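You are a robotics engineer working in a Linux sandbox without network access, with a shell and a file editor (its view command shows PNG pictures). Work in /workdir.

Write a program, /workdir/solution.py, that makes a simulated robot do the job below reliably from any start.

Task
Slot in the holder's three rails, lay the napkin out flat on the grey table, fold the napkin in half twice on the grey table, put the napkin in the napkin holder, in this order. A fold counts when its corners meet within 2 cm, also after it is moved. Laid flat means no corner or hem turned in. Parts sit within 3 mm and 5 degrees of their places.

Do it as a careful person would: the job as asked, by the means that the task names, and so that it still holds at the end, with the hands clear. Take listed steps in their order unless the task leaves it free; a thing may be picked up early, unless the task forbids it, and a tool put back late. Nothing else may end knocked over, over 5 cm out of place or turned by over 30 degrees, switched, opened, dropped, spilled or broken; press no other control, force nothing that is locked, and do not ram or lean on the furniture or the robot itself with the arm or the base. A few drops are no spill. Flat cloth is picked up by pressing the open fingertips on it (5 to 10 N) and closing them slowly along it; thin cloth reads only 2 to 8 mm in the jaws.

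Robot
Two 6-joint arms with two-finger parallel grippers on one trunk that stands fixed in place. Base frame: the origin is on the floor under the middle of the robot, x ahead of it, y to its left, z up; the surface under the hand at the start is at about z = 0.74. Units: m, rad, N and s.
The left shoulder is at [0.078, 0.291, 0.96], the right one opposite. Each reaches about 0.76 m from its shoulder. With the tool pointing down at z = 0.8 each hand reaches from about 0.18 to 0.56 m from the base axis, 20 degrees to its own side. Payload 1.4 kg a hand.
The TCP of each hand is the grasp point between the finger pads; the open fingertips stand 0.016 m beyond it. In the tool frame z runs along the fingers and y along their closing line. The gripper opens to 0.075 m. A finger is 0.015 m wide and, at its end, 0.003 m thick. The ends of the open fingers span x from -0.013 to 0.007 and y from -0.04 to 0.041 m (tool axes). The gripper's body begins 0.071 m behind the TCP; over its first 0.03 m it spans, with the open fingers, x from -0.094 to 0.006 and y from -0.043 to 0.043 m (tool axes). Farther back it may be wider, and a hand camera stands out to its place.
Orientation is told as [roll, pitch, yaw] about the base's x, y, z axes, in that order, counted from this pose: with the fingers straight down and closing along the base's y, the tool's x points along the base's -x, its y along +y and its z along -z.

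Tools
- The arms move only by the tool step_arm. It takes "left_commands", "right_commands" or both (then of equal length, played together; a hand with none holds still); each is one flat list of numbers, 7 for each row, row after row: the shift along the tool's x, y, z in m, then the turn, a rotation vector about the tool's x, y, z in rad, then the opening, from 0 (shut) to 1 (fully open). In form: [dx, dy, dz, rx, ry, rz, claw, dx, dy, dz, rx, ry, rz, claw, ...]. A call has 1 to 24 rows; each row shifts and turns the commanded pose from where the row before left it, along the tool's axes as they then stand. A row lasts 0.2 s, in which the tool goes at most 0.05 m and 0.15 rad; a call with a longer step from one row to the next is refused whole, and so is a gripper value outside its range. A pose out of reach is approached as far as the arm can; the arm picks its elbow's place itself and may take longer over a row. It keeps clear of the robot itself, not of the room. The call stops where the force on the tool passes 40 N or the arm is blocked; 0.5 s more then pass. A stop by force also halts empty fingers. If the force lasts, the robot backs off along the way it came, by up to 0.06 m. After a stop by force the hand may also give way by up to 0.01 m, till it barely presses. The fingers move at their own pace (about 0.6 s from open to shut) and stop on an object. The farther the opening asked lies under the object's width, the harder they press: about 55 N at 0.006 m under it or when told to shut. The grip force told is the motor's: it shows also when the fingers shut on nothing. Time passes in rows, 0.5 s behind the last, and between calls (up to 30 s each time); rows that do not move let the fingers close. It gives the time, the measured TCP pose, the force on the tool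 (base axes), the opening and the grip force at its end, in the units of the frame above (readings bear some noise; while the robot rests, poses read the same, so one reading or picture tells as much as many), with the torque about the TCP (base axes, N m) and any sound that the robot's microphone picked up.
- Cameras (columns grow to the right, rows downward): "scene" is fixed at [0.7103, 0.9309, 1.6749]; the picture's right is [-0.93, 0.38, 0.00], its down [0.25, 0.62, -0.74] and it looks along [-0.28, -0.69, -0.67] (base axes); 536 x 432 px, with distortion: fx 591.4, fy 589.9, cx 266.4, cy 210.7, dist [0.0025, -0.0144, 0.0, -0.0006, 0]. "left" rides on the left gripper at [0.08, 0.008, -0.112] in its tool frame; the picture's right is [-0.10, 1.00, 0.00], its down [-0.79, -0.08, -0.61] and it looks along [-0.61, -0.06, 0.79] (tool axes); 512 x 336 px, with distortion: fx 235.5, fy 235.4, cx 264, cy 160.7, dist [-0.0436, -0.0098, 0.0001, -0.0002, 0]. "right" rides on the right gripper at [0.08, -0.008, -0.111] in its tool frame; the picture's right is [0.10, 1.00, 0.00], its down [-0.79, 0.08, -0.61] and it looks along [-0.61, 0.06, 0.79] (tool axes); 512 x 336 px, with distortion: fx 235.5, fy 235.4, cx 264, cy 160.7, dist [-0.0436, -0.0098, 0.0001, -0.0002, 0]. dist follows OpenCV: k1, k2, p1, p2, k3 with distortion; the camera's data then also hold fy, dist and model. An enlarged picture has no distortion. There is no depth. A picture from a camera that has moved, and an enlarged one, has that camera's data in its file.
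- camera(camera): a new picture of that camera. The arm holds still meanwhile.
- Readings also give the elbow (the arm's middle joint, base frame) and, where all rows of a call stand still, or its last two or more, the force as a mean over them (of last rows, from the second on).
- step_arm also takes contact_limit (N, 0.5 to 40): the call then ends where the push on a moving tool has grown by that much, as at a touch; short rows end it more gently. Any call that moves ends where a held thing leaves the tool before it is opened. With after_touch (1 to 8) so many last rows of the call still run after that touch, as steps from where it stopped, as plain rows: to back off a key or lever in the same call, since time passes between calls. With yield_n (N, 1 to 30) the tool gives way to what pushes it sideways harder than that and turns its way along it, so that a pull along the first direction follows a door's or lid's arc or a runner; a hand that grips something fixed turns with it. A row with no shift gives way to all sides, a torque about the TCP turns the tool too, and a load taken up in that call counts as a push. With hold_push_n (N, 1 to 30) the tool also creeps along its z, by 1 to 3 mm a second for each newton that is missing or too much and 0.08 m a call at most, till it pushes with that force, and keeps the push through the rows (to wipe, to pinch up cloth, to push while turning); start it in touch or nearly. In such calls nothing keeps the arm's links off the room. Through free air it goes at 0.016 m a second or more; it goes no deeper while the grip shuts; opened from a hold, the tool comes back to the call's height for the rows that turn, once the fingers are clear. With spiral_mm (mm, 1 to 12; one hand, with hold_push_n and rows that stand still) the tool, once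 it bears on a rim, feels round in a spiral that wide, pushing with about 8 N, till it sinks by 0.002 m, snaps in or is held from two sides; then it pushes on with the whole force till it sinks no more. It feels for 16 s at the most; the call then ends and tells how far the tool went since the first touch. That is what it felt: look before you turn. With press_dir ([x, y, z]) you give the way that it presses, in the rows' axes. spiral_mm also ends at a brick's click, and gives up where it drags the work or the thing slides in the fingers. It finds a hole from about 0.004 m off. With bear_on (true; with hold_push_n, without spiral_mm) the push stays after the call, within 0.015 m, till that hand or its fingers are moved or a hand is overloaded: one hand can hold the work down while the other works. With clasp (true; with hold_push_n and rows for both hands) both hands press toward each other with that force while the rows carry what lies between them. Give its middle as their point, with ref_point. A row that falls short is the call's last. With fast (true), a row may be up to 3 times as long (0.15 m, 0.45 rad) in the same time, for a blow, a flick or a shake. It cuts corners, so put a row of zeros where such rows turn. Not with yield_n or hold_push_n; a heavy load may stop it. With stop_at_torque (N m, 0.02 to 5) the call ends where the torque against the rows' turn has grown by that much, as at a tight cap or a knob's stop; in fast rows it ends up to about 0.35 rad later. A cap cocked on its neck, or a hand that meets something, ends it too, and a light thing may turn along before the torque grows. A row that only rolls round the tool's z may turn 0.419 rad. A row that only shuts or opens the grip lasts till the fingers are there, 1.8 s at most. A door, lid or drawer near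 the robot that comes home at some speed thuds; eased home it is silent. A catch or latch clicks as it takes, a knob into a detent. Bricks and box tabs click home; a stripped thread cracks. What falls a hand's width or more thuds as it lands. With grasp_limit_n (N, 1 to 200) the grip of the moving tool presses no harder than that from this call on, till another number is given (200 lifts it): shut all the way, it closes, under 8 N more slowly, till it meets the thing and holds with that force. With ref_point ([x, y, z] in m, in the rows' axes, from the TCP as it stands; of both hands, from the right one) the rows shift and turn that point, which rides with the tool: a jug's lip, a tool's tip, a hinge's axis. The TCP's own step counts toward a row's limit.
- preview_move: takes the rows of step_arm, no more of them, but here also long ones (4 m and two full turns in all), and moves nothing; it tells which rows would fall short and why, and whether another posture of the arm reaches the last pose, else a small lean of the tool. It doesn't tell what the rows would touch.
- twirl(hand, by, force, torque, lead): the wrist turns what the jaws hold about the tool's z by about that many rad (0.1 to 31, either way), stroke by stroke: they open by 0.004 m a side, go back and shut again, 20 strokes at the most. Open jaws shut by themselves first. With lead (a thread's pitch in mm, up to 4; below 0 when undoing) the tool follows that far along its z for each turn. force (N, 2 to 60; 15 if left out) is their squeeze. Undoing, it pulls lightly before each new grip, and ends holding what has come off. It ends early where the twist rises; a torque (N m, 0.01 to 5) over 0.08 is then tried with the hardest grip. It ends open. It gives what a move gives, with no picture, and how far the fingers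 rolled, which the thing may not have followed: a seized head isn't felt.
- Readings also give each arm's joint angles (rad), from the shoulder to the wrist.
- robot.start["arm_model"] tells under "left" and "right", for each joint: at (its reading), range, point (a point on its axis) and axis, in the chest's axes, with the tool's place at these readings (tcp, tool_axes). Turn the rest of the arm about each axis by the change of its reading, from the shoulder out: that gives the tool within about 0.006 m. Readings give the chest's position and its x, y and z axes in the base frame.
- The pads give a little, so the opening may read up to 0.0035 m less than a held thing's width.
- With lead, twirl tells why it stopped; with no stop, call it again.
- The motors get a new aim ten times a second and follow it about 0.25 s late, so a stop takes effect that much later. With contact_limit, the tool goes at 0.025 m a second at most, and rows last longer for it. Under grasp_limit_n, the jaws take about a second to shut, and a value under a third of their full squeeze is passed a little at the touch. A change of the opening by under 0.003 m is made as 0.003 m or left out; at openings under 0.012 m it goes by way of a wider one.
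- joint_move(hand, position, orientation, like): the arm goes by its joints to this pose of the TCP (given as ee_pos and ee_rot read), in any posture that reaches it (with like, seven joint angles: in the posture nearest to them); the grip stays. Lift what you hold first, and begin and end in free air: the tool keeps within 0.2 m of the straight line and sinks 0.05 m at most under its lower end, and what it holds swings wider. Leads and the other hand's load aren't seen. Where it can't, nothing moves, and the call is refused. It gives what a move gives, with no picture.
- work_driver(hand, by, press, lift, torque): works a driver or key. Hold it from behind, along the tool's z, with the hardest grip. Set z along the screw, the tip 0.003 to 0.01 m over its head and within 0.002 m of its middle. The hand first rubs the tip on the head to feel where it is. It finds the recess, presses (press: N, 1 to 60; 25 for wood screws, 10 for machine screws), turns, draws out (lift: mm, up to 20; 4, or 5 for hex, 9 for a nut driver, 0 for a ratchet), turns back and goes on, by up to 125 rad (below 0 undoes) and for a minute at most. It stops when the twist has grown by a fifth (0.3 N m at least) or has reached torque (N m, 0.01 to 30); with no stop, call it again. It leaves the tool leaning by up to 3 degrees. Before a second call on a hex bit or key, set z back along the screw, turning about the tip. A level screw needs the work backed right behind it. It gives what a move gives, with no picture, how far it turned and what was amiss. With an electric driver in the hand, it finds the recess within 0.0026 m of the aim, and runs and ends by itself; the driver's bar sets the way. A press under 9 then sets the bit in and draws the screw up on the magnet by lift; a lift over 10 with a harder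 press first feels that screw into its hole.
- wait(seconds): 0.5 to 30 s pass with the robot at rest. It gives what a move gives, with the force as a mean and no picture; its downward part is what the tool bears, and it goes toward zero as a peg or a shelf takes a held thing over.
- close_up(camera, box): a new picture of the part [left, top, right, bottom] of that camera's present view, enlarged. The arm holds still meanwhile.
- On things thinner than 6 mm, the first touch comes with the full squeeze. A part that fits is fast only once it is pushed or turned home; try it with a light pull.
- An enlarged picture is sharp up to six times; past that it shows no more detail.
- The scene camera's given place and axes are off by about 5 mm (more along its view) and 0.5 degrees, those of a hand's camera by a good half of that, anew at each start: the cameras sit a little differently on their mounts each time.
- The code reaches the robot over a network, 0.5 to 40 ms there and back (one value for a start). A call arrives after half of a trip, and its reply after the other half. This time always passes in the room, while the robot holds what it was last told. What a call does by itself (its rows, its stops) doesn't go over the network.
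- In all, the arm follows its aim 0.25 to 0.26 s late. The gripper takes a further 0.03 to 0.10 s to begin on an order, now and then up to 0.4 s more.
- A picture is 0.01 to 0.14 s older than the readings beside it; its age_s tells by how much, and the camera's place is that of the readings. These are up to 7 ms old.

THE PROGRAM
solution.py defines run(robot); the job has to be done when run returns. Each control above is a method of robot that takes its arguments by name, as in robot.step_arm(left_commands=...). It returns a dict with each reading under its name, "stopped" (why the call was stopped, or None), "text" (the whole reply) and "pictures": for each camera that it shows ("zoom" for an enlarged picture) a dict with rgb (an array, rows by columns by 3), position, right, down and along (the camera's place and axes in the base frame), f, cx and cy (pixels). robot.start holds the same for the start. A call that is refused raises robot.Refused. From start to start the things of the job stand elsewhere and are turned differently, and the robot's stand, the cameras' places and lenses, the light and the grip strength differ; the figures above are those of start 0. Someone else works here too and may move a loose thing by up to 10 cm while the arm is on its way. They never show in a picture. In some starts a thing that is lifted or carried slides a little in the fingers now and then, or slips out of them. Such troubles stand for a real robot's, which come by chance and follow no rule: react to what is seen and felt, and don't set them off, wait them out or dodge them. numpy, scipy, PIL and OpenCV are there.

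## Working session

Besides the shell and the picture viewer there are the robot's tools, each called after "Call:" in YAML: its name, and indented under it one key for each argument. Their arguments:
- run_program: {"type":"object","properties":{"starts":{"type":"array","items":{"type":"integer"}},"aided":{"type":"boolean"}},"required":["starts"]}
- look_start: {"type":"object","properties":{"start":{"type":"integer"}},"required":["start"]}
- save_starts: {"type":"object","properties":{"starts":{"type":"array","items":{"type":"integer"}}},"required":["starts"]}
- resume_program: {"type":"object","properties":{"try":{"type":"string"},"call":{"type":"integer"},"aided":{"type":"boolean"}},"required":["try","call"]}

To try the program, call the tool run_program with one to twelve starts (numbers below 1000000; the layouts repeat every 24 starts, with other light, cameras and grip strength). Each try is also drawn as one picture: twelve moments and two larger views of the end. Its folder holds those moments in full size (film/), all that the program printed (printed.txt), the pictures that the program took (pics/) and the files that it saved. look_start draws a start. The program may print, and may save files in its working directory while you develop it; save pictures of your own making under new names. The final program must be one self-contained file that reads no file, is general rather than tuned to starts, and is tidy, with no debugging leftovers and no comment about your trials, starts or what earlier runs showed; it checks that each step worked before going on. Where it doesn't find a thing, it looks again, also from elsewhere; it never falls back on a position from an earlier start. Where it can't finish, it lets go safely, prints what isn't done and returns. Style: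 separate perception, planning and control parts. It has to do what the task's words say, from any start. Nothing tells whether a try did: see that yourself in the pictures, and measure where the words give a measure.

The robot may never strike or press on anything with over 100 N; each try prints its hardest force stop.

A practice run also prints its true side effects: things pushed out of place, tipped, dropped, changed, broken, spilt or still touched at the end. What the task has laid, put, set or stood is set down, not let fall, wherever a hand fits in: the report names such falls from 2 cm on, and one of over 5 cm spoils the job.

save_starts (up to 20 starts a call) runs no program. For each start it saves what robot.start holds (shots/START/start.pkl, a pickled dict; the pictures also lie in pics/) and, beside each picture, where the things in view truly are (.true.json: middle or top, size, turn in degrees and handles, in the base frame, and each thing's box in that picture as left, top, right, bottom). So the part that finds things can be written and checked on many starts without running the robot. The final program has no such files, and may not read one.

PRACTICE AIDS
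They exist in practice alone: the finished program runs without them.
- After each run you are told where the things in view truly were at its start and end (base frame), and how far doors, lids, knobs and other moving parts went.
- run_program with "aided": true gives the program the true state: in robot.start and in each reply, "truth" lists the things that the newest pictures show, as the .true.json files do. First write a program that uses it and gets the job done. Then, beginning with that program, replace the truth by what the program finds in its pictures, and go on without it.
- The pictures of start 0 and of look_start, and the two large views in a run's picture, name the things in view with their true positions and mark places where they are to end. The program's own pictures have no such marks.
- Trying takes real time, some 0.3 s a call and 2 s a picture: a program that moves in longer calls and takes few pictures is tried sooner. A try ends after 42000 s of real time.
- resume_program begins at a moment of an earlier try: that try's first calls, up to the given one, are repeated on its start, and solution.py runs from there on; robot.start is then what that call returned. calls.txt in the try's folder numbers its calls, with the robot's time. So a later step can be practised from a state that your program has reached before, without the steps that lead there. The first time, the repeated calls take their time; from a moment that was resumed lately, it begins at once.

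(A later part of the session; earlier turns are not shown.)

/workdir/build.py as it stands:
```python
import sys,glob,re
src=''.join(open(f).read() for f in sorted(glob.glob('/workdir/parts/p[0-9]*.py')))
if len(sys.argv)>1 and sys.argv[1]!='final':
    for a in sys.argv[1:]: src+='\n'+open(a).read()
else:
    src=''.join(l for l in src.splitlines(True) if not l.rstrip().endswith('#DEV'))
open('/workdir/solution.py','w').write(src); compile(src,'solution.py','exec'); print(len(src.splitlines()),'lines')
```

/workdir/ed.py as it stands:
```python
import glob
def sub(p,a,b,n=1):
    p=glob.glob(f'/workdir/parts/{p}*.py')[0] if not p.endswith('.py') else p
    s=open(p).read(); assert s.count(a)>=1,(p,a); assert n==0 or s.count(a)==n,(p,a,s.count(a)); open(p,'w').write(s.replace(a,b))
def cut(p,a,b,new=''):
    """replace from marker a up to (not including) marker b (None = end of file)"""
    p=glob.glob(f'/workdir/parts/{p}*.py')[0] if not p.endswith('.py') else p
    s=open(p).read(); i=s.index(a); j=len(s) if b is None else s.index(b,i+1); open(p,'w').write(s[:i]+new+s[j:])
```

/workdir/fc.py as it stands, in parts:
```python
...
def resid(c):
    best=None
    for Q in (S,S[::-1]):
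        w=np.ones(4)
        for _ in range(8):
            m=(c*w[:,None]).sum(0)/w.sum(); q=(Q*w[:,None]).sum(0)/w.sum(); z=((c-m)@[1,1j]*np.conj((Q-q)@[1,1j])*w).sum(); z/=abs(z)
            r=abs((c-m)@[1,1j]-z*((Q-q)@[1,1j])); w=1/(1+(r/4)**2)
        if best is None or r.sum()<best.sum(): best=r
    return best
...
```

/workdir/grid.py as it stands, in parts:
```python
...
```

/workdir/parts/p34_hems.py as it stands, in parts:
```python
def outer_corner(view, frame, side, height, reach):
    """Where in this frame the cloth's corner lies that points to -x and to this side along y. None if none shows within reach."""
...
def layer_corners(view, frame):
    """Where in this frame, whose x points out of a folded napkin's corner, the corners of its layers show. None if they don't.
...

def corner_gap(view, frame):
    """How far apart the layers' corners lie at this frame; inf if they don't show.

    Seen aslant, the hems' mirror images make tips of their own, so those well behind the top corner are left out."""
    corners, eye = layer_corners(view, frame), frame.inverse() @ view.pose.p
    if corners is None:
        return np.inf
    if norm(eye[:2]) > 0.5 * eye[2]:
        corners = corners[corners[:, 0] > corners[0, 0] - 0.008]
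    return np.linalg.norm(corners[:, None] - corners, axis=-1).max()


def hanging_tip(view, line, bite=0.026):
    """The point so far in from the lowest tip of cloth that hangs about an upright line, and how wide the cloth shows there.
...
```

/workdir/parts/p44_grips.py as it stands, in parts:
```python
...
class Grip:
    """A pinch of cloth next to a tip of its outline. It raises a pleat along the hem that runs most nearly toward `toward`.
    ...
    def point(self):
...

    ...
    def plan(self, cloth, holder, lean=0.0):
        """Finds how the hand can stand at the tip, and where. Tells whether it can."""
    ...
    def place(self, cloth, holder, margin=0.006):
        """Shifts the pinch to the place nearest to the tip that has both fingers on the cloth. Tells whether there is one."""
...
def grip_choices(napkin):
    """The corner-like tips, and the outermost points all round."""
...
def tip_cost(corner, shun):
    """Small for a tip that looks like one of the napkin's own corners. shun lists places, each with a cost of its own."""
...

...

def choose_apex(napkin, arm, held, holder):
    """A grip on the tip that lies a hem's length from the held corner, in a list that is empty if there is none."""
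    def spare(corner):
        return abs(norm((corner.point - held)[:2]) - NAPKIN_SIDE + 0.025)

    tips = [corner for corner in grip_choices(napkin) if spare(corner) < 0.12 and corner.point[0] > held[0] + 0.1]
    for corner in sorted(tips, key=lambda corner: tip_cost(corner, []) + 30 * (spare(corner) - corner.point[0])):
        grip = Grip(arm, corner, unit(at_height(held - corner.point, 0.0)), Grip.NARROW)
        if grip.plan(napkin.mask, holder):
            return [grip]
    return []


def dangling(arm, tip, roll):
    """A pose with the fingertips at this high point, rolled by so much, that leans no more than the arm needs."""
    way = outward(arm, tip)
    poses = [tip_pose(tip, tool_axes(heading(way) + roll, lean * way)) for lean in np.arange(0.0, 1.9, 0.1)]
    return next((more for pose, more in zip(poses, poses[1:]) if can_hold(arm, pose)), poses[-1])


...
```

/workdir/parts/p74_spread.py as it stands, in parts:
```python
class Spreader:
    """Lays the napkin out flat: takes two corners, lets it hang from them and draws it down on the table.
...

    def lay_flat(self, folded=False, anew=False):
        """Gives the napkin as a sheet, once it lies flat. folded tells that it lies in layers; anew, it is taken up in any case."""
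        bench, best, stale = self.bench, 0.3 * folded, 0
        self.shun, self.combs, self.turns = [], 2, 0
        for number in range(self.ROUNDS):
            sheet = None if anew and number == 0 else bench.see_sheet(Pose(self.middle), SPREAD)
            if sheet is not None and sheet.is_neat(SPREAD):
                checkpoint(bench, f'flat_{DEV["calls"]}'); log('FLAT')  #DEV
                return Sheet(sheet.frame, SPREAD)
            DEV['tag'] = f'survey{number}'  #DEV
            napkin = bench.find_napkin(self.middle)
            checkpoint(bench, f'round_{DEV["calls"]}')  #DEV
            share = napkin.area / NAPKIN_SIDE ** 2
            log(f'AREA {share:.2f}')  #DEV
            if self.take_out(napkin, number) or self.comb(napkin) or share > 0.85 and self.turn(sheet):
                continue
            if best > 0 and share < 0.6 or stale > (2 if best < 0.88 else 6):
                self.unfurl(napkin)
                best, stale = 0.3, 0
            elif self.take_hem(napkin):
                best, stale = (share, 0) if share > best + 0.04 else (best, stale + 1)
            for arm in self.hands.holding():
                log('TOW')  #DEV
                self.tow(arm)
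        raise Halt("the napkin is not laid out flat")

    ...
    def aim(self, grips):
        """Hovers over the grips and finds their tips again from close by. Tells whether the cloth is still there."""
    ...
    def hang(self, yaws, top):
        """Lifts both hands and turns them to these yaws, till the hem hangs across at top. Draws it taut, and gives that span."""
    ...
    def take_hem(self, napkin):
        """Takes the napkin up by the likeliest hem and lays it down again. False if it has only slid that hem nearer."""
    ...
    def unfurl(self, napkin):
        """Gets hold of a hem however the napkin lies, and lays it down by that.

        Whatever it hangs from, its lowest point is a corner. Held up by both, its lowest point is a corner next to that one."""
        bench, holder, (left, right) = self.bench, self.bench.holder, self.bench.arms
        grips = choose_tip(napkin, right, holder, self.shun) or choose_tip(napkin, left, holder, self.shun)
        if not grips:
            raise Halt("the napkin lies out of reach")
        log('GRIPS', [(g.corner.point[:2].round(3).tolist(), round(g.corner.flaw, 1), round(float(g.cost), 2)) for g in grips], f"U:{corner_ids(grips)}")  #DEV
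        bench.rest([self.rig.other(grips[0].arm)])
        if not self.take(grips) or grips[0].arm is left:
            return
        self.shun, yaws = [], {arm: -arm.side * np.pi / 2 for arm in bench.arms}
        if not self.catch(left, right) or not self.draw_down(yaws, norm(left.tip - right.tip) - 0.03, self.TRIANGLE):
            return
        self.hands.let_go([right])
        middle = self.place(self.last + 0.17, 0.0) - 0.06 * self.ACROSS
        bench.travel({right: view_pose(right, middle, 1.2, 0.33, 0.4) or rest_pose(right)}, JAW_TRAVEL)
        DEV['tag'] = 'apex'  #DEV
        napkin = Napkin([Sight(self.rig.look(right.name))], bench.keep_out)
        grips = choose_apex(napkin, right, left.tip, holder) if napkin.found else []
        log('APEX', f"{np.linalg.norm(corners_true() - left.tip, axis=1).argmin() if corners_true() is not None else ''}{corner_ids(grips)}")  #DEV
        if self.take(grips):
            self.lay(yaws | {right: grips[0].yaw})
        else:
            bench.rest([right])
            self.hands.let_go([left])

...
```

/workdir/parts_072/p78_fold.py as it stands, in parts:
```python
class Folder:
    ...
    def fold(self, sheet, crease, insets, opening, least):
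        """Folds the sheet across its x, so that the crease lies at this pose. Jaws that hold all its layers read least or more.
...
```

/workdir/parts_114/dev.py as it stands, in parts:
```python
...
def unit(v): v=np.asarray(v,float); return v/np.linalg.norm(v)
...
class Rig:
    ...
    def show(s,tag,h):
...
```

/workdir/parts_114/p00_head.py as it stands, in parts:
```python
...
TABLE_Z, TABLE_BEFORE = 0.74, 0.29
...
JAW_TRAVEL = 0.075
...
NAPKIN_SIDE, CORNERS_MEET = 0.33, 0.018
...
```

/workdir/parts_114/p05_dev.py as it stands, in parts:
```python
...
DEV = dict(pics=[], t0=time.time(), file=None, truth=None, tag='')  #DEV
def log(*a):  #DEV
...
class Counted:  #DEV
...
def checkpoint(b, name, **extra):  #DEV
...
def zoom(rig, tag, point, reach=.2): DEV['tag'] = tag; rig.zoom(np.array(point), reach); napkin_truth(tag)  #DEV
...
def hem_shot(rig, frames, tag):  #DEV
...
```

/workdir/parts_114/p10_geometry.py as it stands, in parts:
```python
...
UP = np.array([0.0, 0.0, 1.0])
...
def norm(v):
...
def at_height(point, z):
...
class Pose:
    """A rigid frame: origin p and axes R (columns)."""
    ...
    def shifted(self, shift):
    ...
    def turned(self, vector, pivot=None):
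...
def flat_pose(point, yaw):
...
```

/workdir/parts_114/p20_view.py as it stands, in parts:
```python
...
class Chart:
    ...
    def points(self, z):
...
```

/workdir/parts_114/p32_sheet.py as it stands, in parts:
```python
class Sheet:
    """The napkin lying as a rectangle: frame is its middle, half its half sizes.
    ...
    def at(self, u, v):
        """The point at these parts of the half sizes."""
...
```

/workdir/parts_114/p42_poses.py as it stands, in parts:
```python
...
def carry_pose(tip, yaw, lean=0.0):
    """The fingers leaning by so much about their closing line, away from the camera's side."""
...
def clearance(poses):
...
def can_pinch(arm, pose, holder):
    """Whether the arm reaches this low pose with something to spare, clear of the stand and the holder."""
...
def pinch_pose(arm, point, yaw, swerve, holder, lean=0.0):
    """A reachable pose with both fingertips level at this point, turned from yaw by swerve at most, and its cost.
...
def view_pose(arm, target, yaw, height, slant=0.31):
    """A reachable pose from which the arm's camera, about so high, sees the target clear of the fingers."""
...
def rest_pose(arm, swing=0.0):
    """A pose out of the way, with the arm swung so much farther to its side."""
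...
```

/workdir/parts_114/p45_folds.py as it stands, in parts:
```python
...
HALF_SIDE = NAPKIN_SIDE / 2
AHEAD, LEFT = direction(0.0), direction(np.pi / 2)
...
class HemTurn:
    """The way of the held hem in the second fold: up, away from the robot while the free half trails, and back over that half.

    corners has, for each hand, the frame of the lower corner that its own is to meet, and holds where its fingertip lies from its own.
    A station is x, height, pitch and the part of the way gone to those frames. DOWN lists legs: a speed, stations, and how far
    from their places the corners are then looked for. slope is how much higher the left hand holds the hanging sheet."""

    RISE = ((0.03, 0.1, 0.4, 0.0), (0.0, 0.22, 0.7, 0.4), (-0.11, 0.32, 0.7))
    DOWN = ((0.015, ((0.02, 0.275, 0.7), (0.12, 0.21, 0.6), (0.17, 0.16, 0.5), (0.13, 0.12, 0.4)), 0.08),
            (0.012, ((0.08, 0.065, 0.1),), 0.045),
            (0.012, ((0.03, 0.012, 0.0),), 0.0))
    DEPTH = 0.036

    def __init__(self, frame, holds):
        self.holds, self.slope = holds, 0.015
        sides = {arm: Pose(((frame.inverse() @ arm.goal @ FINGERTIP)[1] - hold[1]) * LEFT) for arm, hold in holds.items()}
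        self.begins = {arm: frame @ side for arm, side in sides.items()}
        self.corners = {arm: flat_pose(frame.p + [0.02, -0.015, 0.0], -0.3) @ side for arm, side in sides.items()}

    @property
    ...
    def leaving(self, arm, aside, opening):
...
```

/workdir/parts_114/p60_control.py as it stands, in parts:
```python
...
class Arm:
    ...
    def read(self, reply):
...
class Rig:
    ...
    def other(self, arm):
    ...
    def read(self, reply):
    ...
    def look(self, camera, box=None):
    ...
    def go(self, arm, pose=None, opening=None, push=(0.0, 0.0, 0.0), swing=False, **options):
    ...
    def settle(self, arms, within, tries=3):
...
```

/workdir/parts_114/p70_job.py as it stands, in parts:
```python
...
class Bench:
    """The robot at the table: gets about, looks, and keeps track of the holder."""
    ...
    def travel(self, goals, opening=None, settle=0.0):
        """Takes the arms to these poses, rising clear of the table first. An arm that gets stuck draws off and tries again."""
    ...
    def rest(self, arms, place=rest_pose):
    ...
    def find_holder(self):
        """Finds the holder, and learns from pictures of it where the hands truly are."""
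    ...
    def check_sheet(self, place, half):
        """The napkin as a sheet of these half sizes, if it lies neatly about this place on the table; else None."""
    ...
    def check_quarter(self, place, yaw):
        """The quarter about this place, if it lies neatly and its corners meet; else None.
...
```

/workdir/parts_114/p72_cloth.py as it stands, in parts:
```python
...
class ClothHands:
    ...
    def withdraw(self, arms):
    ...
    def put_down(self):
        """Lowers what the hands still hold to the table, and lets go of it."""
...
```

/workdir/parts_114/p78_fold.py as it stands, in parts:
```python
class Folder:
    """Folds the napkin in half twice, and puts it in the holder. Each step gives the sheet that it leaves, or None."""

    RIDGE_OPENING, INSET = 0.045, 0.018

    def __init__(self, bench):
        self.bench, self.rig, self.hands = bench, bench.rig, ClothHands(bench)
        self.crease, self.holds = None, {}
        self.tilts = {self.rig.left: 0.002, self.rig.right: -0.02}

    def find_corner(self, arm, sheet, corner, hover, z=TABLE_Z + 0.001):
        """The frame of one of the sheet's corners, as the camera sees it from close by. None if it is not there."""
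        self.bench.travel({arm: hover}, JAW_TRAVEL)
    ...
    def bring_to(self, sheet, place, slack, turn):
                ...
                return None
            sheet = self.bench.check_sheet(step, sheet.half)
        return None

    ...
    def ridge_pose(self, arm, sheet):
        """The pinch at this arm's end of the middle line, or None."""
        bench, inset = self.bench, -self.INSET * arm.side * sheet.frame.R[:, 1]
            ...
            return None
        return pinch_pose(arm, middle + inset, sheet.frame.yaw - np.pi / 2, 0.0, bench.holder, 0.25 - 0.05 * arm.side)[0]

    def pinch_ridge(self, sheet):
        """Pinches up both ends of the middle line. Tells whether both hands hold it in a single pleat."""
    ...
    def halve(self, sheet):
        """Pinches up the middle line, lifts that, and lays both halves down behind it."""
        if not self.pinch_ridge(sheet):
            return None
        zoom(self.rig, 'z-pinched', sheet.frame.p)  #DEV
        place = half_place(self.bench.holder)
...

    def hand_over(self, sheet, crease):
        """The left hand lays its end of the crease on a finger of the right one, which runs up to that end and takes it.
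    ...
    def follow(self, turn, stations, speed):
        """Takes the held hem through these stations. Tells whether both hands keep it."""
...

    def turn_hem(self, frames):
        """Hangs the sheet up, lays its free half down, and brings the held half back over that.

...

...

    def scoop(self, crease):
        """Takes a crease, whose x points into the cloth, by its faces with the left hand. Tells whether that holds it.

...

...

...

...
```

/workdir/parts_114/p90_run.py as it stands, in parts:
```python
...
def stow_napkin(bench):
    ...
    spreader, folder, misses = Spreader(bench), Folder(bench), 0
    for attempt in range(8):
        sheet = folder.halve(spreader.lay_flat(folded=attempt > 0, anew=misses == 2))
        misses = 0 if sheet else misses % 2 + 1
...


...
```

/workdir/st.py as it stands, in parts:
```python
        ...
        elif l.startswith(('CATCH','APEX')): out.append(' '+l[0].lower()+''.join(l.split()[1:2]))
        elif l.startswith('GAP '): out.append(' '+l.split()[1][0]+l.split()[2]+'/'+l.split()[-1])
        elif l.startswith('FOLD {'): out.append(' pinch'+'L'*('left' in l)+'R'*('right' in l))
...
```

```bash
cd /workdir && cp -r parts parts_117 && python - <<'E'
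from ed import *
# --- unfurl: the left hand makes room; the apex is the tip whose hem is on the outline
cut('p44','def choose_apex','def dangling','''def leaning_off(arm, holder):
    """The pose in which a hand that holds a corner at the table leaves most room for the other one."""
    poses = [carry_pose(at_height(arm.tip, TABLE_Z + 0.025), -arm.side * yaw, lean) for lean in (0.8, 0.6, 0.4, 0.0) for yaw in (1.2, 1.4, 1.6)]
    return next((pose for pose in poses if can_pinch(arm, pose, holder)), arm.goal)


def choose_apex(napkin, arm, other, holder):
    """A grip on the far end of the hem that runs from the other arm's corner, in a list that is empty if there is none."""
    held = at_height(other.tip, TABLE_Z)

    def cost(corner):
        beyond = (napkin.points - held) @ unit(np.cross(UP, corner.point - held)) * other.side
        return tip_cost(corner, []) + 60 * beyond[napkin.points[:, 0] > held[0] + 0.08].max() + 10 * abs(norm(corner.point - held) - 0.3)

    for corner in sorted((tip for tip in grip_choices(napkin) if tip.point[0] > held[0] + 0.1 and 0.16 < norm(tip.point - held) < 0.37), key=cost):
        grip = Grip(arm, corner, unit(at_height(held - corner.point, 0.0)), Grip.NARROW)
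        for lean in (0.0, 0.3, 0.6):
            if grip.plan(napkin.mask, holder, lean) and clearance({arm: grip.pose, other: other.goal}) > 0.03:
                return [grip]
    return []


''')
sub('p74','''        middle = self.place(self.last + 0.17, 0.0) - 0.06 * self.ACROSS
        bench.travel({right: view_pose(right, middle, 1.2, 0.33, 0.4) or rest_pose(right)}, JAW_TRAVEL)
''','''        self.rig.go(left, leaning_off(left, holder), speed=0.02)
        bench.travel({right: view_pose(right, self.place(self.last + 0.17, 0.0), 1.2, 0.33, 0.4) or rest_pose(right)}, JAW_TRAVEL)
''')
sub('p74','choose_apex(napkin, right, left.tip, holder)','choose_apex(napkin, right, left, holder)')
sub('p74','''    def lay_flat(self, folded=False, anew=False):
        """Gives the napkin as a sheet, once it lies flat. folded tells that it lies in layers; anew, it is taken up in any case."""
        bench, best, stale = self.bench, 0.3 * folded, 0
        self.shun, self.combs, self.turns = [], 2, 0
''','''    def lay_flat(self, corners=(), anew=False):
        """Gives the napkin as a sheet, once it lies flat. Of a folded one, corners lists where it is open. Anew, it is taken up in any case."""
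        bench, best, stale = self.bench, 0.3 * bool(corners), 0
        self.shun, self.combs, self.turns = [(corner, -5.0) for corner in corners], 2, 0
''')
sub('p90','spreader.lay_flat(folded=attempt > 0, anew=misses == 2)','spreader.lay_flat(folder.open_corners, anew=misses == 2)')
sub('p90','for attempt in range(8):','for _ in range(8):')
# --- fold
sub('p78','''        self.crease, self.holds = None, {}
''','''        self.crease, self.holds, self.open_corners = None, {}, []
''')
sub('p78','''            sheet = self.bench.check_sheet(step, sheet.half)
''','''            sheet, self.open_corners = self.bench.check_sheet(step, sheet.half), [Sheet(step, sheet.half).at(1, -1)]
''')
sub('p78','''        return pinch_pose(arm, middle + inset, sheet''','''        return pinch_pose(arm, middle + inset + self.ALLOWANCE[arm.name] * sheet.frame.R[:, 0], sheet''')
sub('p78','''        """The pinch at this arm's end of the middle line, or None."""''','''        """The pinch at this arm's end of the middle line, or None. It allows for the outer layer's longer way round the second fold."""''')
sub('p78','''    RIDGE_OPENING, INSET = 0.045, 0.018
''','''    RIDGE_OPENING, INSET = 0.045, 0.018
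    ALLOWANCE = {"left": 0.0, "right": 0.004}
''')
sub('p78','''        if not self.pinch_ridge(sheet):
            return None
''','''        self.open_corners = []
        if not self.pinch_ridge(sheet):
            return None
''')
cut('p78','    def turn_hem(','    def scoop(','''    def turn_hem(self, turn):
        """Hangs the sheet up, lays its free half down, and brings the held half back over that. Tells whether both hands keep it.

        Each hand aims at the corner that it sees under its own."""
        if not self.hang(turn):
            return False
        for speed, stations, reach in HemTurn.DOWN:
            if not self.follow(turn, stations, speed):
                return False
            turn.aim({arm: outer_corner(self.rig.look(arm.name), turn.corners[arm], arm.side, 0.002, reach) for arm in self.bench.arms})
        return True

    def release(self, turn, arm):
        """Opens a hand on the landed hem, and draws it out sideways."""
        self.rig.go(arm, turn.leaving(arm, 0.0, JAW_TRAVEL), JAW_TRAVEL, speed=0.009, free=False)
        self.rig.go(arm, turn.leaving(arm, 0.06, 0.04), 0.04, speed=0.012, free=False)
        self.hands.withdraw([arm])

    def see_corners(self, frame):
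        """Where in this frame, at the quarter's open corner, the layers' corners lie, the top one first. None if they don't show."""
        arm = self.rig.left
        self.bench.travel({arm: view_pose(arm, frame @ [0.033, -0.033, 0.0], -1.0, 0.3, 0.3) or arm.goal}, JAW_TRAVEL)
        DEV['tag'] = 'w-mend'  #DEV
        view = self.rig.look(arm.name)
        outer = outer_corner(view, frame, 1, 0.003, 0.06)
        if outer is None:
            return None
        corner = flat_pose(outer, 0.75 * np.pi)
        DEV['tag'] = 's-mend'  #DEV
        corners = layer_corners(self.rig.zoom(frame @ corner @ [-0.014, 0.0, 0.0], 0.05, arm.name, view), frame @ corner)
        return None if corners is None else corner @ corners

    def quarter(self, sheet):
        """Brings the near end of the halved napkin onto the far one. The quarter's x points from its last crease to its hems.

        The right hand keeps hold while the left one looks at the corners. That takes the hem again to shift it where the top
        corner is off, and to make the fold anew where the lower ones lie apart."""
        (left, right), frames = self.bench.arms, self.hand_over(sheet, self.crease)
        self.open_corners, turn, shift = [sheet.at(-1, 1), sheet.at(1, 1)], None, None
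        for _ in range(4):
            if frames is None or not self.take_hem(frames):
                return None
            turn = turn or HemTurn(frames[right], self.holds)
            if shift is None and not self.turn_hem(turn) or not self.follow(turn, [HemTurn.LANDED], 0.012):
                return None
            self.rig.settle(self.bench.arms, 0.003)
            hem_shot(self.rig, turn.corners, 'land')  #DEV
            self.release(turn, left)
            hem_shot(self.rig, turn.corners, 'left')  #DEV
            corners, frames, self.open_corners = self.see_corners(turn.corners[left]), turn.frames, [turn.corners[left].p]
            if corners is None:
                break
            gap, shift = widest_gap(corners), top_shift(corners)
            log('MEND', round(gap * 1000), (shift[:2] * 1000).round(), (corners[:, :2] * 1000).round().tolist())  #DEV
            if DEV.pop('nudge', 0) and gap < .016: turn.shift(shift); continue  #DEV
            if _ == 3 or gap < 0.014 or gap < CORNERS_MEET and norm(shift) < 0.007:
                break
            if norm(shift) < 0.007:
                turn.restart()
                shift = None
            else:
                turn.shift(shift)
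        self.release(turn, right)
        self.bench.rest([right])
        return self.bench.check_quarter(turn.place, -1.0)

''')
sub('p45','''            (0.012, ((0.08, 0.065, 0.1),), 0.045),
            (0.012, ((0.03, 0.012, 0.0),), 0.0))
''','''            (0.012, ((0.08, 0.065, 0.1),), 0.045))
    LANDED = (0.03, 0.012, 0.0)
''')
sub('p45','''        self.corners = {arm: flat_pose(frame.p + [0.02, -0.015, 0.0], -0.3) @ side for arm, side in sides.items()}
''','''        self.planned = {arm: flat_pose(frame.p + [0.02, -0.015, 0.0], -0.3) @ side for arm, side in sides.items()}
        self.corners = dict(self.planned)

    @property
    def frames(self):
        """The frame of the landed hem's open corner, as each arm has it."""
        return {arm: corner @ Pose([self.LANDED[0] - self.DEPTH, HALF_SIDE * (arm.side < 0), 0.003]) for arm, corner in self.corners.items()}

    def restart(self):
        self.begins, self.corners = self.corners, dict(self.planned)

    def shift(self, by):
        """Moves the frames so that the open corner goes by so much in its own: the upper half swings about the end of the fold."""
        frame = next(corner for arm, corner in self.corners.items() if arm.side > 0)
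        motion = Pose().turned(-by[1] / HALF_SIDE * UP, frame @ (HALF_SIDE * AHEAD)).shifted(by[0] * frame.R[:, 0])
        self.corners = {arm: motion @ corner for arm, corner in self.corners.items()}
''')
sub('p34','''def corner_gap(view, frame):''','''def widest_gap(corners):
    return np.linalg.norm(corners[:, None] - corners, axis=-1).max()


def top_shift(corners, spare=0.007):
    """The shift that brings the first of these corners within so much of the farthest one."""
    way = at_height(max(corners - corners[0], key=norm), 0.0)
    return unit(way) * max(0.0, norm(way) - spare)


def corner_gap(view, frame):''')
sub('p34','''    return np.linalg.norm(corners[:, None] - corners, axis=-1).max()


def hanging''','''    return widest_gap(corners)


def hanging''')
E
cat > exp.py <<'E'
@guarded
def run(robot):
    robot=Counted(robot); DEV['limit']=2000; DEV['truth']=robot.start.get('truth')
    b=Bench(robot); b.find_holder(); S=Spreader(b); F=Folder(b); misses=0
    for attempt in range(6):
        sheet=F.halve(S.lay_flat(F.open_corners,anew=misses==2))
        misses = 0 if sheet else misses % 2 + 1
        log('FOLD1', bool(sheet)); sheet and checkpoint(b, f'half_{DEV["calls"]}')
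        DEV['nudge']=1
        sheet = sheet and F.quarter(sheet)
        if not misses: log('FOLD2', bool(sheet)); checkpoint(b, f'quarter_{DEV["calls"]}', frame=sheet and (sheet.frame.p, sheet.frame.R), corners=F.open_corners)
        F.hands.put_down()
E
python - <<'E'
s=open('/workdir/st.py').read()
s=s.replace("        elif l.startswith('GAP ')","        elif l.startswith('MEND '): out.append(' m'+l.split()[1])\n        elif l.startswith('GAP ')")
open('/workdir/st.py','w').write(s)
E
python build.py expc.py exp.py && python -c "import solution" && cat lib.py | head -50
```

```text
3220 lines
import glob,pickle,json,sys,time,os
src=''.join(open(f).read() for f in sorted(glob.glob('/workdir/parts/p[0-9]*.py')))
exec(compile(src,'all_parts','exec'))
from grid import grid
np.set_printoptions(precision=4, suppress=True, linewidth=170)
def big(v,s=1): return cv2.resize(v.rgb[...,::-1].copy(),None,fx=s,fy=s,interpolation=cv2.INTER_CUBIC)
def dots(im,P,col,s=1,r=1):
    for p in np.reshape(P,(-1,2)): cv2.circle(im,tuple((((p+.5)*s-.5)*16).astype(int)),int(r*16),col,-1,cv2.LINE_AA,4)
def text(im,t,y=14): cv2.putText(im,t,(3,y),0,0.5,(0,0,0),3); cv2.putText(im,t,(3,y),0,0.5,(0,255,255),1)
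def load(f):
    d=pickle.load(open(f,'rb')); d['pic']['rgb']=cv2.imdecode(d['pic']['rgb'],1)[...,::-1].copy(); d['view']=View(d['pic'],d['grey']); d['file']=f
    d['pose']={h:Pose(d['r'][h+'_ee_pos'],Rotation.from_euler('xyz',d['r'][h+'_ee_rot']).as_matrix()@FINGERS_DOWN) for h in HANDS}
    if 'cal' in d: d['view'].pose=Pose(*d['cal']); d['pose']={h:Pose(*d['tools'][h]) for h in HANDS}
    if d['cam']!='scene': d['view'].mark_fingers(d['pose'][d['cam']],d['r'][d['cam']+'_gripper_width'])
    if 'fingers' in d: d['view'].hidden=np.unpackbits(d['fingers']).reshape(d['view'].light.shape)>0
    return d
def recs(run): return [load(f) for f in sorted(glob.glob(f'/workdir/runs/{run}/rec/*.pkl'))]
def shot(k):
    return pickle.load(open(f'/workdir/shots/{k}/start.pkl','rb')), json.load(open(f'/workdir/shots/{k}/pics/000_scene.true.json'))['things']
```

Call:
run_program:
  starts: [187,188,189,190,191,192,193,194]
  aided: true

```text
start 187: the program ran to its end; ended at 890 s after 582 calls; force stops 0; side effects: napkin is still touched; picture: runs/118_start187/film.png
truly, at the start (base frame, m): rhinestone rail middle [0.218, 0.221, 0.752], turned -90.0 degrees; rhinestone rail middle [0.263, 0.183, 0.752], turned -82.0 degrees; rhinestone rail middle [0.334, 0.199, 0.752], turned -92.0 degrees; napkin middle [0.451, -0.138, 0.757], its own corners [[0.485, -0.12, 0.741], [0.543, -0.17, 0.75], [0.474, -0.262, 0.741], [0.365, -0.045, 0.741]], 33% lying open; grey table top [0.545, -0.07, 0.74], turned -90.0 degrees; napkin holder top [0.49, 0.205, 0.748], turned -90.0 degrees; napkin holder middle [0.49, 0.205, 0.766], turned -90.0 degrees; little drawer middle [0.294, 0.455, 0.755], turned -90.0 degrees; little drawer middle [0.449, 0.415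, 0.755], turned -90.0 degrees
truly, at the end (base frame, m): rhinestone rail middle [0.218, 0.221, 0.752], turned -90.0 degrees; rhinestone rail middle [0.263, 0.183, 0.752], turned -82.0 degrees; rhinestone rail middle [0.334, 0.199, 0.752], turned -92.0 degrees; napkin middle [0.465, -0.149, 1.132], its own corners [[0.448, -0.143, 1.262], [0.462, -0.187, 1.045], [0.425, -0.146, 0.922], [0.484, -0.095, 1.078]], 9% lying open; grey table top [0.545, -0.07, 0.74], turned -90.0 degrees; napkin holder top [0.49, 0.205, 0.748], turned -90.0 degrees; little drawer middle [0.294, 0.455, 0.755], turned -90.0 degrees; little drawer middle [0.449, 0.415, 0.755], turned -90.0 degrees; napkin holder middle [0.49, 0.205, 0.766], turned -90.0 degrees; chest leaflet middle [0.694, 0.58, 0.873], turned -90.0 degrees
truly, parts that move: brown carton left bottom flap turns from 90 (shut) to 0 (open) degrees: 0 at the start, 0 to 0 on the way, 0 at the end; brown carton left wall turns from 90 (shut) to 0 (open) degrees: 2 at the start, 2 to 2 on the way, 2 at the end; brown carton left top flap turns from 90 (shut) to 0 (open) degrees: 0 at the start, 0 to 0 on the way, 0 at the end; brown carton front bottom flap turns from 90 (shut) to 0 (open) degrees: 0 at the start, 0 to 0 on the way, 0 at the end

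start 188: the program ran to its end; ended at 944 s after 622 calls; force stops 0; side effects: napkin is still touched; picture: runs/118_start188/film.png
truly, at the start (base frame, m): rhinestone rail middle [0.284, 0.218, 0.752], turned -99.0 degrees; rhinestone rail middle [0.335, 0.21, 0.752], turned -90.0 degrees; rhinestone rail middle [0.379, 0.223, 0.752], turned -84.0 degrees; napkin middle [0.494, -0.183, 0.758], its own corners [[0.523, -0.132, 0.741], [0.594, -0.176, 0.741], [0.49, -0.309, 0.741], [0.362, -0.108, 0.741]], 35% lying open; grey table top [0.595, -0.07, 0.74], turned -90.0 degrees; napkin holder top [0.54, 0.205, 0.748], turned -90.0 degrees; napkin holder middle [0.54, 0.205, 0.766], turned -90.0 degrees; little drawer middle [0.344, 0.455, 0.755], turned -90.0 degrees; little drawer middle [0.499, 0.415, 0.755], turned -90.0 degrees; little drawer middle [0.344, 0.58, 0.755], turned -90.0 degrees
truly, at the end (base frame, m): rhinestone rail middle [0.284, 0.218, 0.752], turned -99.0 degrees; rhinestone rail middle [0.335, 0.21, 0.752], turned -90.0 degrees; rhinestone rail middle [0.379, 0.223, 0.752], turned -84.0 degrees; napkin middle [0.487, -0.165, 0.745], its own corners [[0.432, -0.072, 0.742], [0.443, -0.073, 0.747], [0.442, -0.073, 0.753], [0.439, -0.072, 0.741]], 26% lying open; grey table top [0.595, -0.07, 0.74], turned -90.0 degrees; napkin holder top [0.54, 0.205, 0.748], turned -90.0 degrees; napkin holder middle [0.54, 0.205, 0.766], turned -90.0 degrees; red tape gun middle [0.449, -0.576, 0.769], turned 10.0 degrees
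truly, parts that move: brown carton left bottom flap turns from 90 (shut) to 0 (open) degrees: 0 at the start, 0 to 0 on the way, 0 at the end; brown carton left wall turns from 90 (shut) to 0 (open) degrees: 2 at the start, 2 to 2 on the way, 2 at the end; brown carton front bottom flap turns from 90 (shut) to 0 (open) degrees: 0 at the start, 0 to 0 on the way, 0 at the end

start 189: the program ran to its end; ended at 886 s after 622 calls; force stops 0; side effects: napkin is still touched; picture: runs/118_start189/film.png
truly, at the start (base frame, m): rhinestone rail middle [0.302, 0.084, 0.752], turned 91.0 degrees; rhinestone rail middle [0.333, 0.155, 0.752], turned -90.0 degrees; rhinestone rail middle [0.378, 0.103, 0.752], turned 93.0 degrees; napkin middle [0.406, -0.195, 0.757], its own corners [[0.448, -0.163, 0.741], [0.479, -0.184, 0.766], [0.408, -0.353, 0.741], [0.323, -0.108, 0.741]], 34% lying open; grey table top [0.595, -0.12, 0.74], turned -90.0 degrees; napkin holder top [0.54, 0.155, 0.748], turned -90.0 degrees; little drawer middle [0.344, 0.405, 0.755], turned -90.0 degrees; little drawer middle [0.344, 0.53, 0.755], turned -90.0 degrees; chest top middle [0.505, 0.508, 0.755], turned -90.0 degrees; little drawer middle [0.499, 0.365, 0.755], turned -90.0 degrees; chest base middle [0.495, 0.68, 0.812], turned -90.0 degrees; pearl cap middle [0.305, 0.78, 0.753], turned -90.0 degrees; pearl cap middle [0.355, 0.78, 0.753], turned -90.0 degrees; grooved post middle [0.425, 0.805, 0.807], turned -90.0 degrees; pearl cap middle [0.305, 0.83, 0.753], turned -90.0 degrees; pearl cap middle [0.355, 0.83, 0.753], turned -90.0 degrees
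truly, at the end (base frame, m): rhinestone rail middle [0.274, 0.092, 0.752], turned 74.0 degrees; rhinestone rail middle [0.333, 0.155, 0.752], turned -90.0 degrees; rhinestone rail middle [0.378, 0.106, 0.752], turned 93.0 degrees; napkin middle [0.466, -0.156, 0.774], its own corners [[0.408, -0.14, 0.844], [0.475, -0.045, 0.741], [0.456, -0.043, 0.741], [0.405, -0.145, 0.838]], 22% lying open; grey table top [0.595, -0.12, 0.74], turned -90.0 degrees; napkin holder top [0.54, 0.156, 0.748], turned -90.0 degrees; little drawer middle [0.344, 0.405, 0.755], turned -90.0 degrees; little drawer middle [0.344, 0.53, 0.755], turned -90.0 degrees; little drawer middle [0.499, 0.365, 0.755], turned -90.0 degrees; chest top middle [0.505, 0.508, 0.755], turned -90.0 degrees; napkin holder middle [0.54, 0.156, 0.766], turned -90.0 degrees; chest base middle [0.495, 0.68, 0.812], turned -90.0 degrees; pearl cap middle [0.355, 0.78, 0.753], turned -90.0 degrees; grooved post middle [0.425, 0.805, 0.807], turned -90.0 degrees
truly, parts that move: brown carton left bottom flap turns from 90 (shut) to 0 (open) degrees: 0 at the start, 0 to 0 on the way, 0 at the end

start 190: the program ran to its end; ended at 607 s after 440 calls; force stops 0; side effects: napkin on the floor; picture: runs/118_start190/film.png
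truly, at the start (base frame, m): rhinestone rail middle [0.232, 0.258, 0.752], turned -93.0 degrees; rhinestone rail middle [0.279, 0.201, 0.752], turned -90.0 degrees; rhinestone rail middle [0.326, 0.16, 0.752], turned 98.0 degrees; napkin middle [0.462, -0.172, 0.758], its own corners [[0.507, -0.143, 0.741], [0.479, -0.206, 0.78], [0.496, -0.281, 0.741], [0.364, -0.087, 0.742]], 31% lying open; grey table top [0.545, -0.07, 0.74], turned -90.0 degrees; napkin holder top [0.49, 0.205, 0.748], turned -90.0 degrees; napkin holder middle [0.49, 0.205, 0.766], turned -90.0 degrees; little drawer middle [0.449, 0.415, 0.755], turned -90.0 degrees; little drawer middle [0.294, 0.455, 0.755], turned -90.0 degrees; chest top middle [0.455, 0.558, 0.755], turned -90.0 degrees; little drawer middle [0.294, 0.58, 0.755], turned -90.0 degrees
truly, at the end (base frame, m): rhinestone rail middle [0.232, 0.258, 0.752], turned -93.0 degrees; rhinestone rail middle [0.279, 0.201, 0.752], turned -90.0 degrees; rhinestone rail middle [0.326, 0.16, 0.752], turned 98.0 degrees; grey table top [0.545, -0.07, 0.74], turned -90.0 degrees; napkin holder top [0.49, 0.205, 0.748], turned -90.0 degrees; red tape gun middle [0.399, -0.576, 0.769], turned 10.0 degrees; brown carton left bottom flap middle [0.308, -0.765, 0.748], turned to 0.0 degrees (shut 90.0, open 0.0); brown carton left wall middle [0.395, -0.765, 0.748], turned to 2.0 degrees (shut 90.0, open 0.0); brown carton left top flap middle [0.482, -0.765, 0.748], turned to 0.0 degrees (shut 90.0, open 0.0); brown carton front top flap middle [0.486, -0.79, 0.742], turned to 0.0 degrees (shut 90.0, open 0.0); napkin holder middle [0.49, 0.205, 0.766], turned -90.0 degrees
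truly, parts that move: brown carton left bottom flap turns from 90 (shut) to 0 (open) degrees: 0 at the start, 0 to 0 on the way, 0 at the end; brown carton left wall turns from 90 (shut) to 0 (open) degrees: 2 at the start, 2 to 2 on the way, 2 at the end; brown carton left top flap turns from 90 (shut) to 0 (open) degrees: 0 at the start, 0 to 0 on the way, 0 at the end; brown carton front bottom flap turns from 90 (shut) to 0 (open) degrees: 0 at the start, 0 to 0 on the way, 0 at the end; brown carton front top flap turns from 90 (shut) to 0 (open) degrees: 0 at the start, 0 to 0 on the way, 0 at the end

start 191: the program ran to its end; ended at 868 s after 606 calls; force stops 0; side effects: napkin is still touched; picture: runs/118_start191/film.png
truly, at the start (base frame, m): rhinestone rail middle [0.249, 0.177, 0.752], turned 86.0 degrees; rhinestone rail middle [0.288, 0.175, 0.752], turned -91.0 degrees; rhinestone rail middle [0.324, 0.145, 0.752], turned -92.0 degrees; napkin middle [0.444, -0.238, 0.757], its own corners [[0.471, -0.167, 0.746], [0.529, -0.221, 0.77], [0.49, -0.311, 0.741], [0.33, -0.221, 0.741]], 31% lying open; grey table top [0.545, -0.12, 0.74], turned -90.0 degrees; napkin holder top [0.49, 0.155, 0.748], turned -90.0 degrees; napkin holder middle [0.49, 0.155, 0.766], turned -90.0 degrees; little drawer middle [0.449, 0.365, 0.755], turned -90.0 degrees; little drawer middle [0.294, 0.405, 0.755], turned -90.0 degrees
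truly, at the end (base frame, m): rhinestone rail middle [0.249, 0.177, 0.752], turned 86.0 degrees; rhinestone rail middle [0.288, 0.175, 0.752], turned -91.0 degrees; rhinestone rail middle [0.324, 0.145, 0.752], turned -92.0 degrees; napkin middle [0.474, -0.134, 1.215], its own corners [[0.505, -0.129, 1.061], [0.462, -0.138, 1.237], [0.479, -0.125, 1.237], [0.529, -0.126, 1.06]], 9% lying open; grey table top [0.545, -0.12, 0.74], turned -90.0 degrees; napkin holder top [0.49, 0.155, 0.748], turned -90.0 degrees; little drawer middle [0.294, 0.405, 0.755], turned -90.0 degrees; little drawer middle [0.449, 0.365, 0.755], turned -90.0 degrees; chest top middle [0.455, 0.508, 0.755], turned -90.0 degrees; napkin holder middle [0.49, 0.155, 0.766], turned -90.0 degrees; chest leaflet middle [0.693, 0.53, 0.873], turned -90.0 degrees
truly, parts that move: brown carton left bottom flap turns from 90 (shut) to 0 (open) degrees: 0 at the start, 0 to 0 on the way, 0 at the end; brown carton left wall turns from 90 (shut) to 0 (open) degrees: 2 at the start, 2 to 2 on the way, 2 at the end

start 192: the program ran to its end; ended at 904 s after 593 calls; force stops 0; side effects: napkin is still touched; picture: runs/118_start192/film.png
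truly, at the start (base frame, m): rhinestone rail middle [0.286, 0.281, 0.752], turned -99.0 degrees; rhinestone rail middle [0.338, 0.252, 0.752], turned 87.0 degrees; rhinestone rail middle [0.372, 0.257, 0.752], turned -89.0 degrees; napkin middle [0.458, -0.136, 0.755], its own corners [[0.472, -0.083, 0.741], [0.554, -0.101, 0.756], [0.523, -0.224, 0.741], [0.333, -0.131, 0.741]], 37% lying open; grey table top [0.595, -0.02, 0.74], turned -90.0 degrees; napkin holder top [0.54, 0.255, 0.748], turned -90.0 degrees; napkin holder middle [0.54, 0.255, 0.766], turned -90.0 degrees; little drawer middle [0.344, 0.505, 0.755], turned -90.0 degrees; little drawer middle [0.499, 0.465, 0.755], turned -90.0 degrees
truly, at the end (base frame, m): rhinestone rail middle [0.286, 0.281, 0.752], turned -99.0 degrees; rhinestone rail middle [0.338, 0.252, 0.752], turned 87.0 degrees; rhinestone rail middle [0.372, 0.257, 0.752], turned -89.0 degrees; napkin middle [0.442, -0.1, 0.744], its own corners [[0.398, 0.015, 0.744], [0.413, 0.0, 0.742], [0.412, 0.001, 0.741], [0.413, 0.007, 0.752]], 27% lying open; grey table top [0.595, -0.02, 0.74], turned -90.0 degrees; napkin holder top [0.54, 0.255, 0.748], turned -90.0 degrees; napkin holder middle [0.54, 0.255, 0.766], turned -90.0 degrees; red tape gun middle [0.449, -0.526, 0.769], turned 10.0 degrees
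truly, parts that move: brown carton left bottom flap turns from 90 (shut) to 0 (open) degrees: 0 at the start, 0 to 0 on the way, 0 at the end; brown carton left wall turns from 90 (shut) to 0 (open) degrees: 2 at the start, 2 to 2 on the way, 2 at the end; brown carton left top flap turns from 90 (shut) to 0 (open) degrees: 0 at the start, 0 to 0 on the way, 0 at the end; brown carton front bottom flap turns from 90 (shut) to 0 (open) degrees: 0 at the start, 0 to 0 on the way, 0 at the end; brown carton front top flap turns from 90 (shut) to 0 (open) degrees: 0 at the start, 0 to 0 on the way, 0 at the end

start 193: the program ran to its end; ended at 961 s after 627 calls; force stops 0; side effects: napkin is still touched; picture: runs/118_start193/film.png
truly, at the start (base frame, m): rhinestone rail middle [0.287, 0.23, 0.752], turned -85.0 degrees; rhinestone rail middle [0.336, 0.361, 0.752], turned -96.0 degrees; rhinestone rail middle [0.384, 0.341, 0.752], turned -88.0 degrees; napkin middle [0.424, -0.054, 0.756], its own corners [[0.466, -0.03, 0.741], [0.476, -0.049, 0.758], [0.451, -0.188, 0.741], [0.314, -0.009, 0.741]], 33% lying open; grey table top [0.595, 0.03, 0.74], turned -90.0 degrees; napkin holder top [0.54, 0.305, 0.748], turned -90.0 degrees; napkin holder middle [0.54, 0.305, 0.766], turned -90.0 degrees; little drawer middle [0.344, 0.555, 0.755], turned -90.0 degrees; little drawer middle [0.499, 0.515, 0.755], turned -90.0 degrees
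truly, at the end (base frame, m): rhinestone rail middle [0.287, 0.23, 0.752], turned -85.0 degrees; rhinestone rail middle [0.336, 0.361, 0.752], turned -96.0 degrees; rhinestone rail middle [0.384, 0.341, 0.752], turned -88.0 degrees; napkin middle [0.594, 0.027, 0.847], its own corners [[0.457, 0.115, 0.772], [0.457, 0.095, 0.779], [0.736, -0.067, 0.768], [0.739, -0.035, 0.789]], 13% lying open; grey table top [0.595, 0.03, 0.74], turned -90.0 degrees; napkin holder top [0.54, 0.305, 0.748], turned -90.0 degrees; napkin holder middle [0.54, 0.305, 0.766], turned -90.0 degrees
truly, parts that move: brown carton left bottom flap turns from 90 (shut) to 0 (open) degrees: 0 at the start, 0 to 0 on the way, 0 at the end; brown carton left wall turns from 90 (shut) to 0 (open) degrees: 2 at the start, 2 to 2 on the way, 2 at the end; brown carton left top flap turns from 90 (shut) to 0 (open) degrees: 0 at the start, 0 to 0 on the way, 0 at the end; brown carton front bottom flap turns from 90 (shut) to 0 (open) degrees: 0 at the start, 0 to 0 on the way, 0 at the end; brown carton back bottom flap turns from 90 (shut) to 0 (open) degrees: 0 at the start, 0 to 0 on the way, 0 at the end

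start 194: the program ran to its end; ended at 903 s after 594 calls; force stops 0; side effects: napkin is still touched; picture: runs/118_start194/film.png
truly, at the start (base frame, m): rhinestone rail middle [0.293, 0.263, 0.752], turned -86.0 degrees; rhinestone rail middle [0.34, 0.225, 0.752], turned -86.0 degrees; rhinestone rail middle [0.379, 0.228, 0.752], turned -91.0 degrees; napkin middle [0.462, -0.142, 0.756], its own corners [[0.494, -0.1, 0.741], [0.538, -0.131, 0.757], [0.489, -0.286, 0.741], [0.357, -0.078, 0.741]], 32% lying open; grey table top [0.595, -0.07, 0.74], turned -90.0 degrees; napkin holder top [0.54, 0.205, 0.748], turned -90.0 degrees; napkin holder middle [0.54, 0.205, 0.766], turned -90.0 degrees; little drawer middle [0.344, 0.455, 0.755], turned -90.0 degrees; little drawer middle [0.499, 0.415, 0.755], turned -90.0 degrees
truly, at the end (base frame, m): rhinestone rail middle [0.293, 0.263, 0.752], turned -86.0 degrees; rhinestone rail middle [0.34, 0.225, 0.752], turned -86.0 degrees; rhinestone rail middle [0.379, 0.228, 0.752], turned -91.0 degrees; napkin middle [0.393, -0.185, 0.782], its own corners [[0.477, -0.252, 0.856], [0.384, -0.263, 0.802], [0.331, 0.013, 0.741], [0.416, -0.282, 0.782]], 20% lying open; grey table top [0.595, -0.07, 0.74], turned -90.0 degrees; napkin holder top [0.54, 0.205, 0.748], turned -90.0 degrees; little drawer middle [0.344, 0.455, 0.755], turned -90.0 degrees; little drawer middle [0.344, 0.58, 0.755], turned -90.0 degrees; little drawer middle [0.499, 0.415, 0.755], turned -90.0 degrees; chest top middle [0.505, 0.558, 0.755], turned -90.0 degrees; red tape gun middle [0.449, -0.576, 0.769], turned 10.0 degrees; napkin holder middle [0.54, 0.205, 0.766], turned -90.0 degrees
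truly, parts that move: brown carton left bottom flap turns from 90 (shut) to 0 (open) degrees: 0 at the start, 0 to 0 on the way, 0 at the end; brown carton left wall turns from 90 (shut) to 0 (open) degrees: 2 at the start, 2 to 2 on the way, 2 at the end; brown carton front bottom flap turns from 90 (shut) to 0 (open) degrees: 0 at the start, 0 to 0 on the way, 0 at the end
```

```bash
cd /workdir && python st.py '118_*'
```

```text
187:  >.33 | Tf*:-2 >.33 | U:1 TOW >.47 | U:- c31.6 TOW >.4 | U:1 c1.5 a32 >.64 | COMB >.69 | T*:-c >.57 | U:0 c1.6 a23 >.4 | U:0 c2.1 a23 >.28 | U:b TOW >.36 | U:a watchdog [1991]
188:  >.35 | Tf*:3c >.49 | U:0 c1.6 a21 >.59 | COMB >.83 | >.85 | COMB >.97 | Tf*:01 >.82 | COMB >.0 | FLAT@819 pinchLR FOLD1 True m22 m22 m22 m22 >.27 | t22/21 FOLD2 False >.27 | U:2 c2.0 a10 >.69 | COMB >.98 | FLAT@1731 pinchLR FOLD1 True watchdog [1997]
189:  >.34 | Tf*:32 >.83 | COMB >.0 | FLAT@217 pinchLR FOLD1 True m27 m36 m18 m19 >.28 | t20/20 FOLD2 False >.28 | U:0 c1.9 a21 >.61 | COMB >.9 | >.91 | >.9 | COMB >.99 | FLAT@1282 pinchLR FOLD1 True m30 m38 m68 >.3 | FOLD2 False >.3 | U:3 watchdog [1999]
190:  >.31 | Tf*:32 >.46 | U:0 c1.6 a23 >.83 | COMB >.99 | FLAT@501 pinchLR FOLD1 True m20 m19 m29 m39 >.28 | t39/44 FOLD2 False >.28 | U:2 c1.6 a30 >.26 | ERROR Traceback (most recent call last): [1291]
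191:  >.31 | T:3c TAKE >.31 | U:a TOW >.27 | U:2 c32.3 c1.8 a3 >.18 | U:- c0.0 c31.5 c1.8 a30 >.77 | COMB >.96 | >.93 | COMB >.98 | FLAT@1245 pinchLR FOLD1 True m5 >.33 | FOLD2 False >.33 | U:c TOW >.36 | U:- watchdog [2000]
192:  >.37 | Tf:a2 >.36 | U:1 TOW >.41 | U:d c1.6 a1a >.5 | U:1 c0.0 c1.8 a32 >.34 | U:1 c1.8 a30 >.8 | COMB >.98 | >.97 | >.96 | COMB >.99 | FLAT@1412 pinchLR FOLD1 True m30 m27 m16 m16 watchdog [1998]
193:  >.33 | Tf*:-2 >.43 | U:1 c8.6 TOW >.34 | U:2 c2.0 a13 >.4 | U:3 c1.6 a12 >.7 | COMB >.96 | FLAT@966 pinchLR FOLD1 True m5 FOLD2 False >.32 | U:3 c32.0 c1.6 a23 >.66 | COMB >.9 | >.87 | COMB >.98 | FLAT@1951 pinchLR watchdog [1993]
194:  >.32 | T*:32 >.87 | COMB >.99 | FLAT@215 pinchLR FOLD1 True m6 m11 >.27 | t11/19 t13/19 FOLD2 True >.27 | U:0 c1.7 a21 >.35 | U:b c1.7 a12 >.85 | COMB >.99 | FLAT@1176 pinchLR FOLD1 True m19 m14 >.27 | t14/13 t15/13 FOLD2 True >.27 | U:1 c2.0 a23 >.33 | U:0 watchdog [2000]
```

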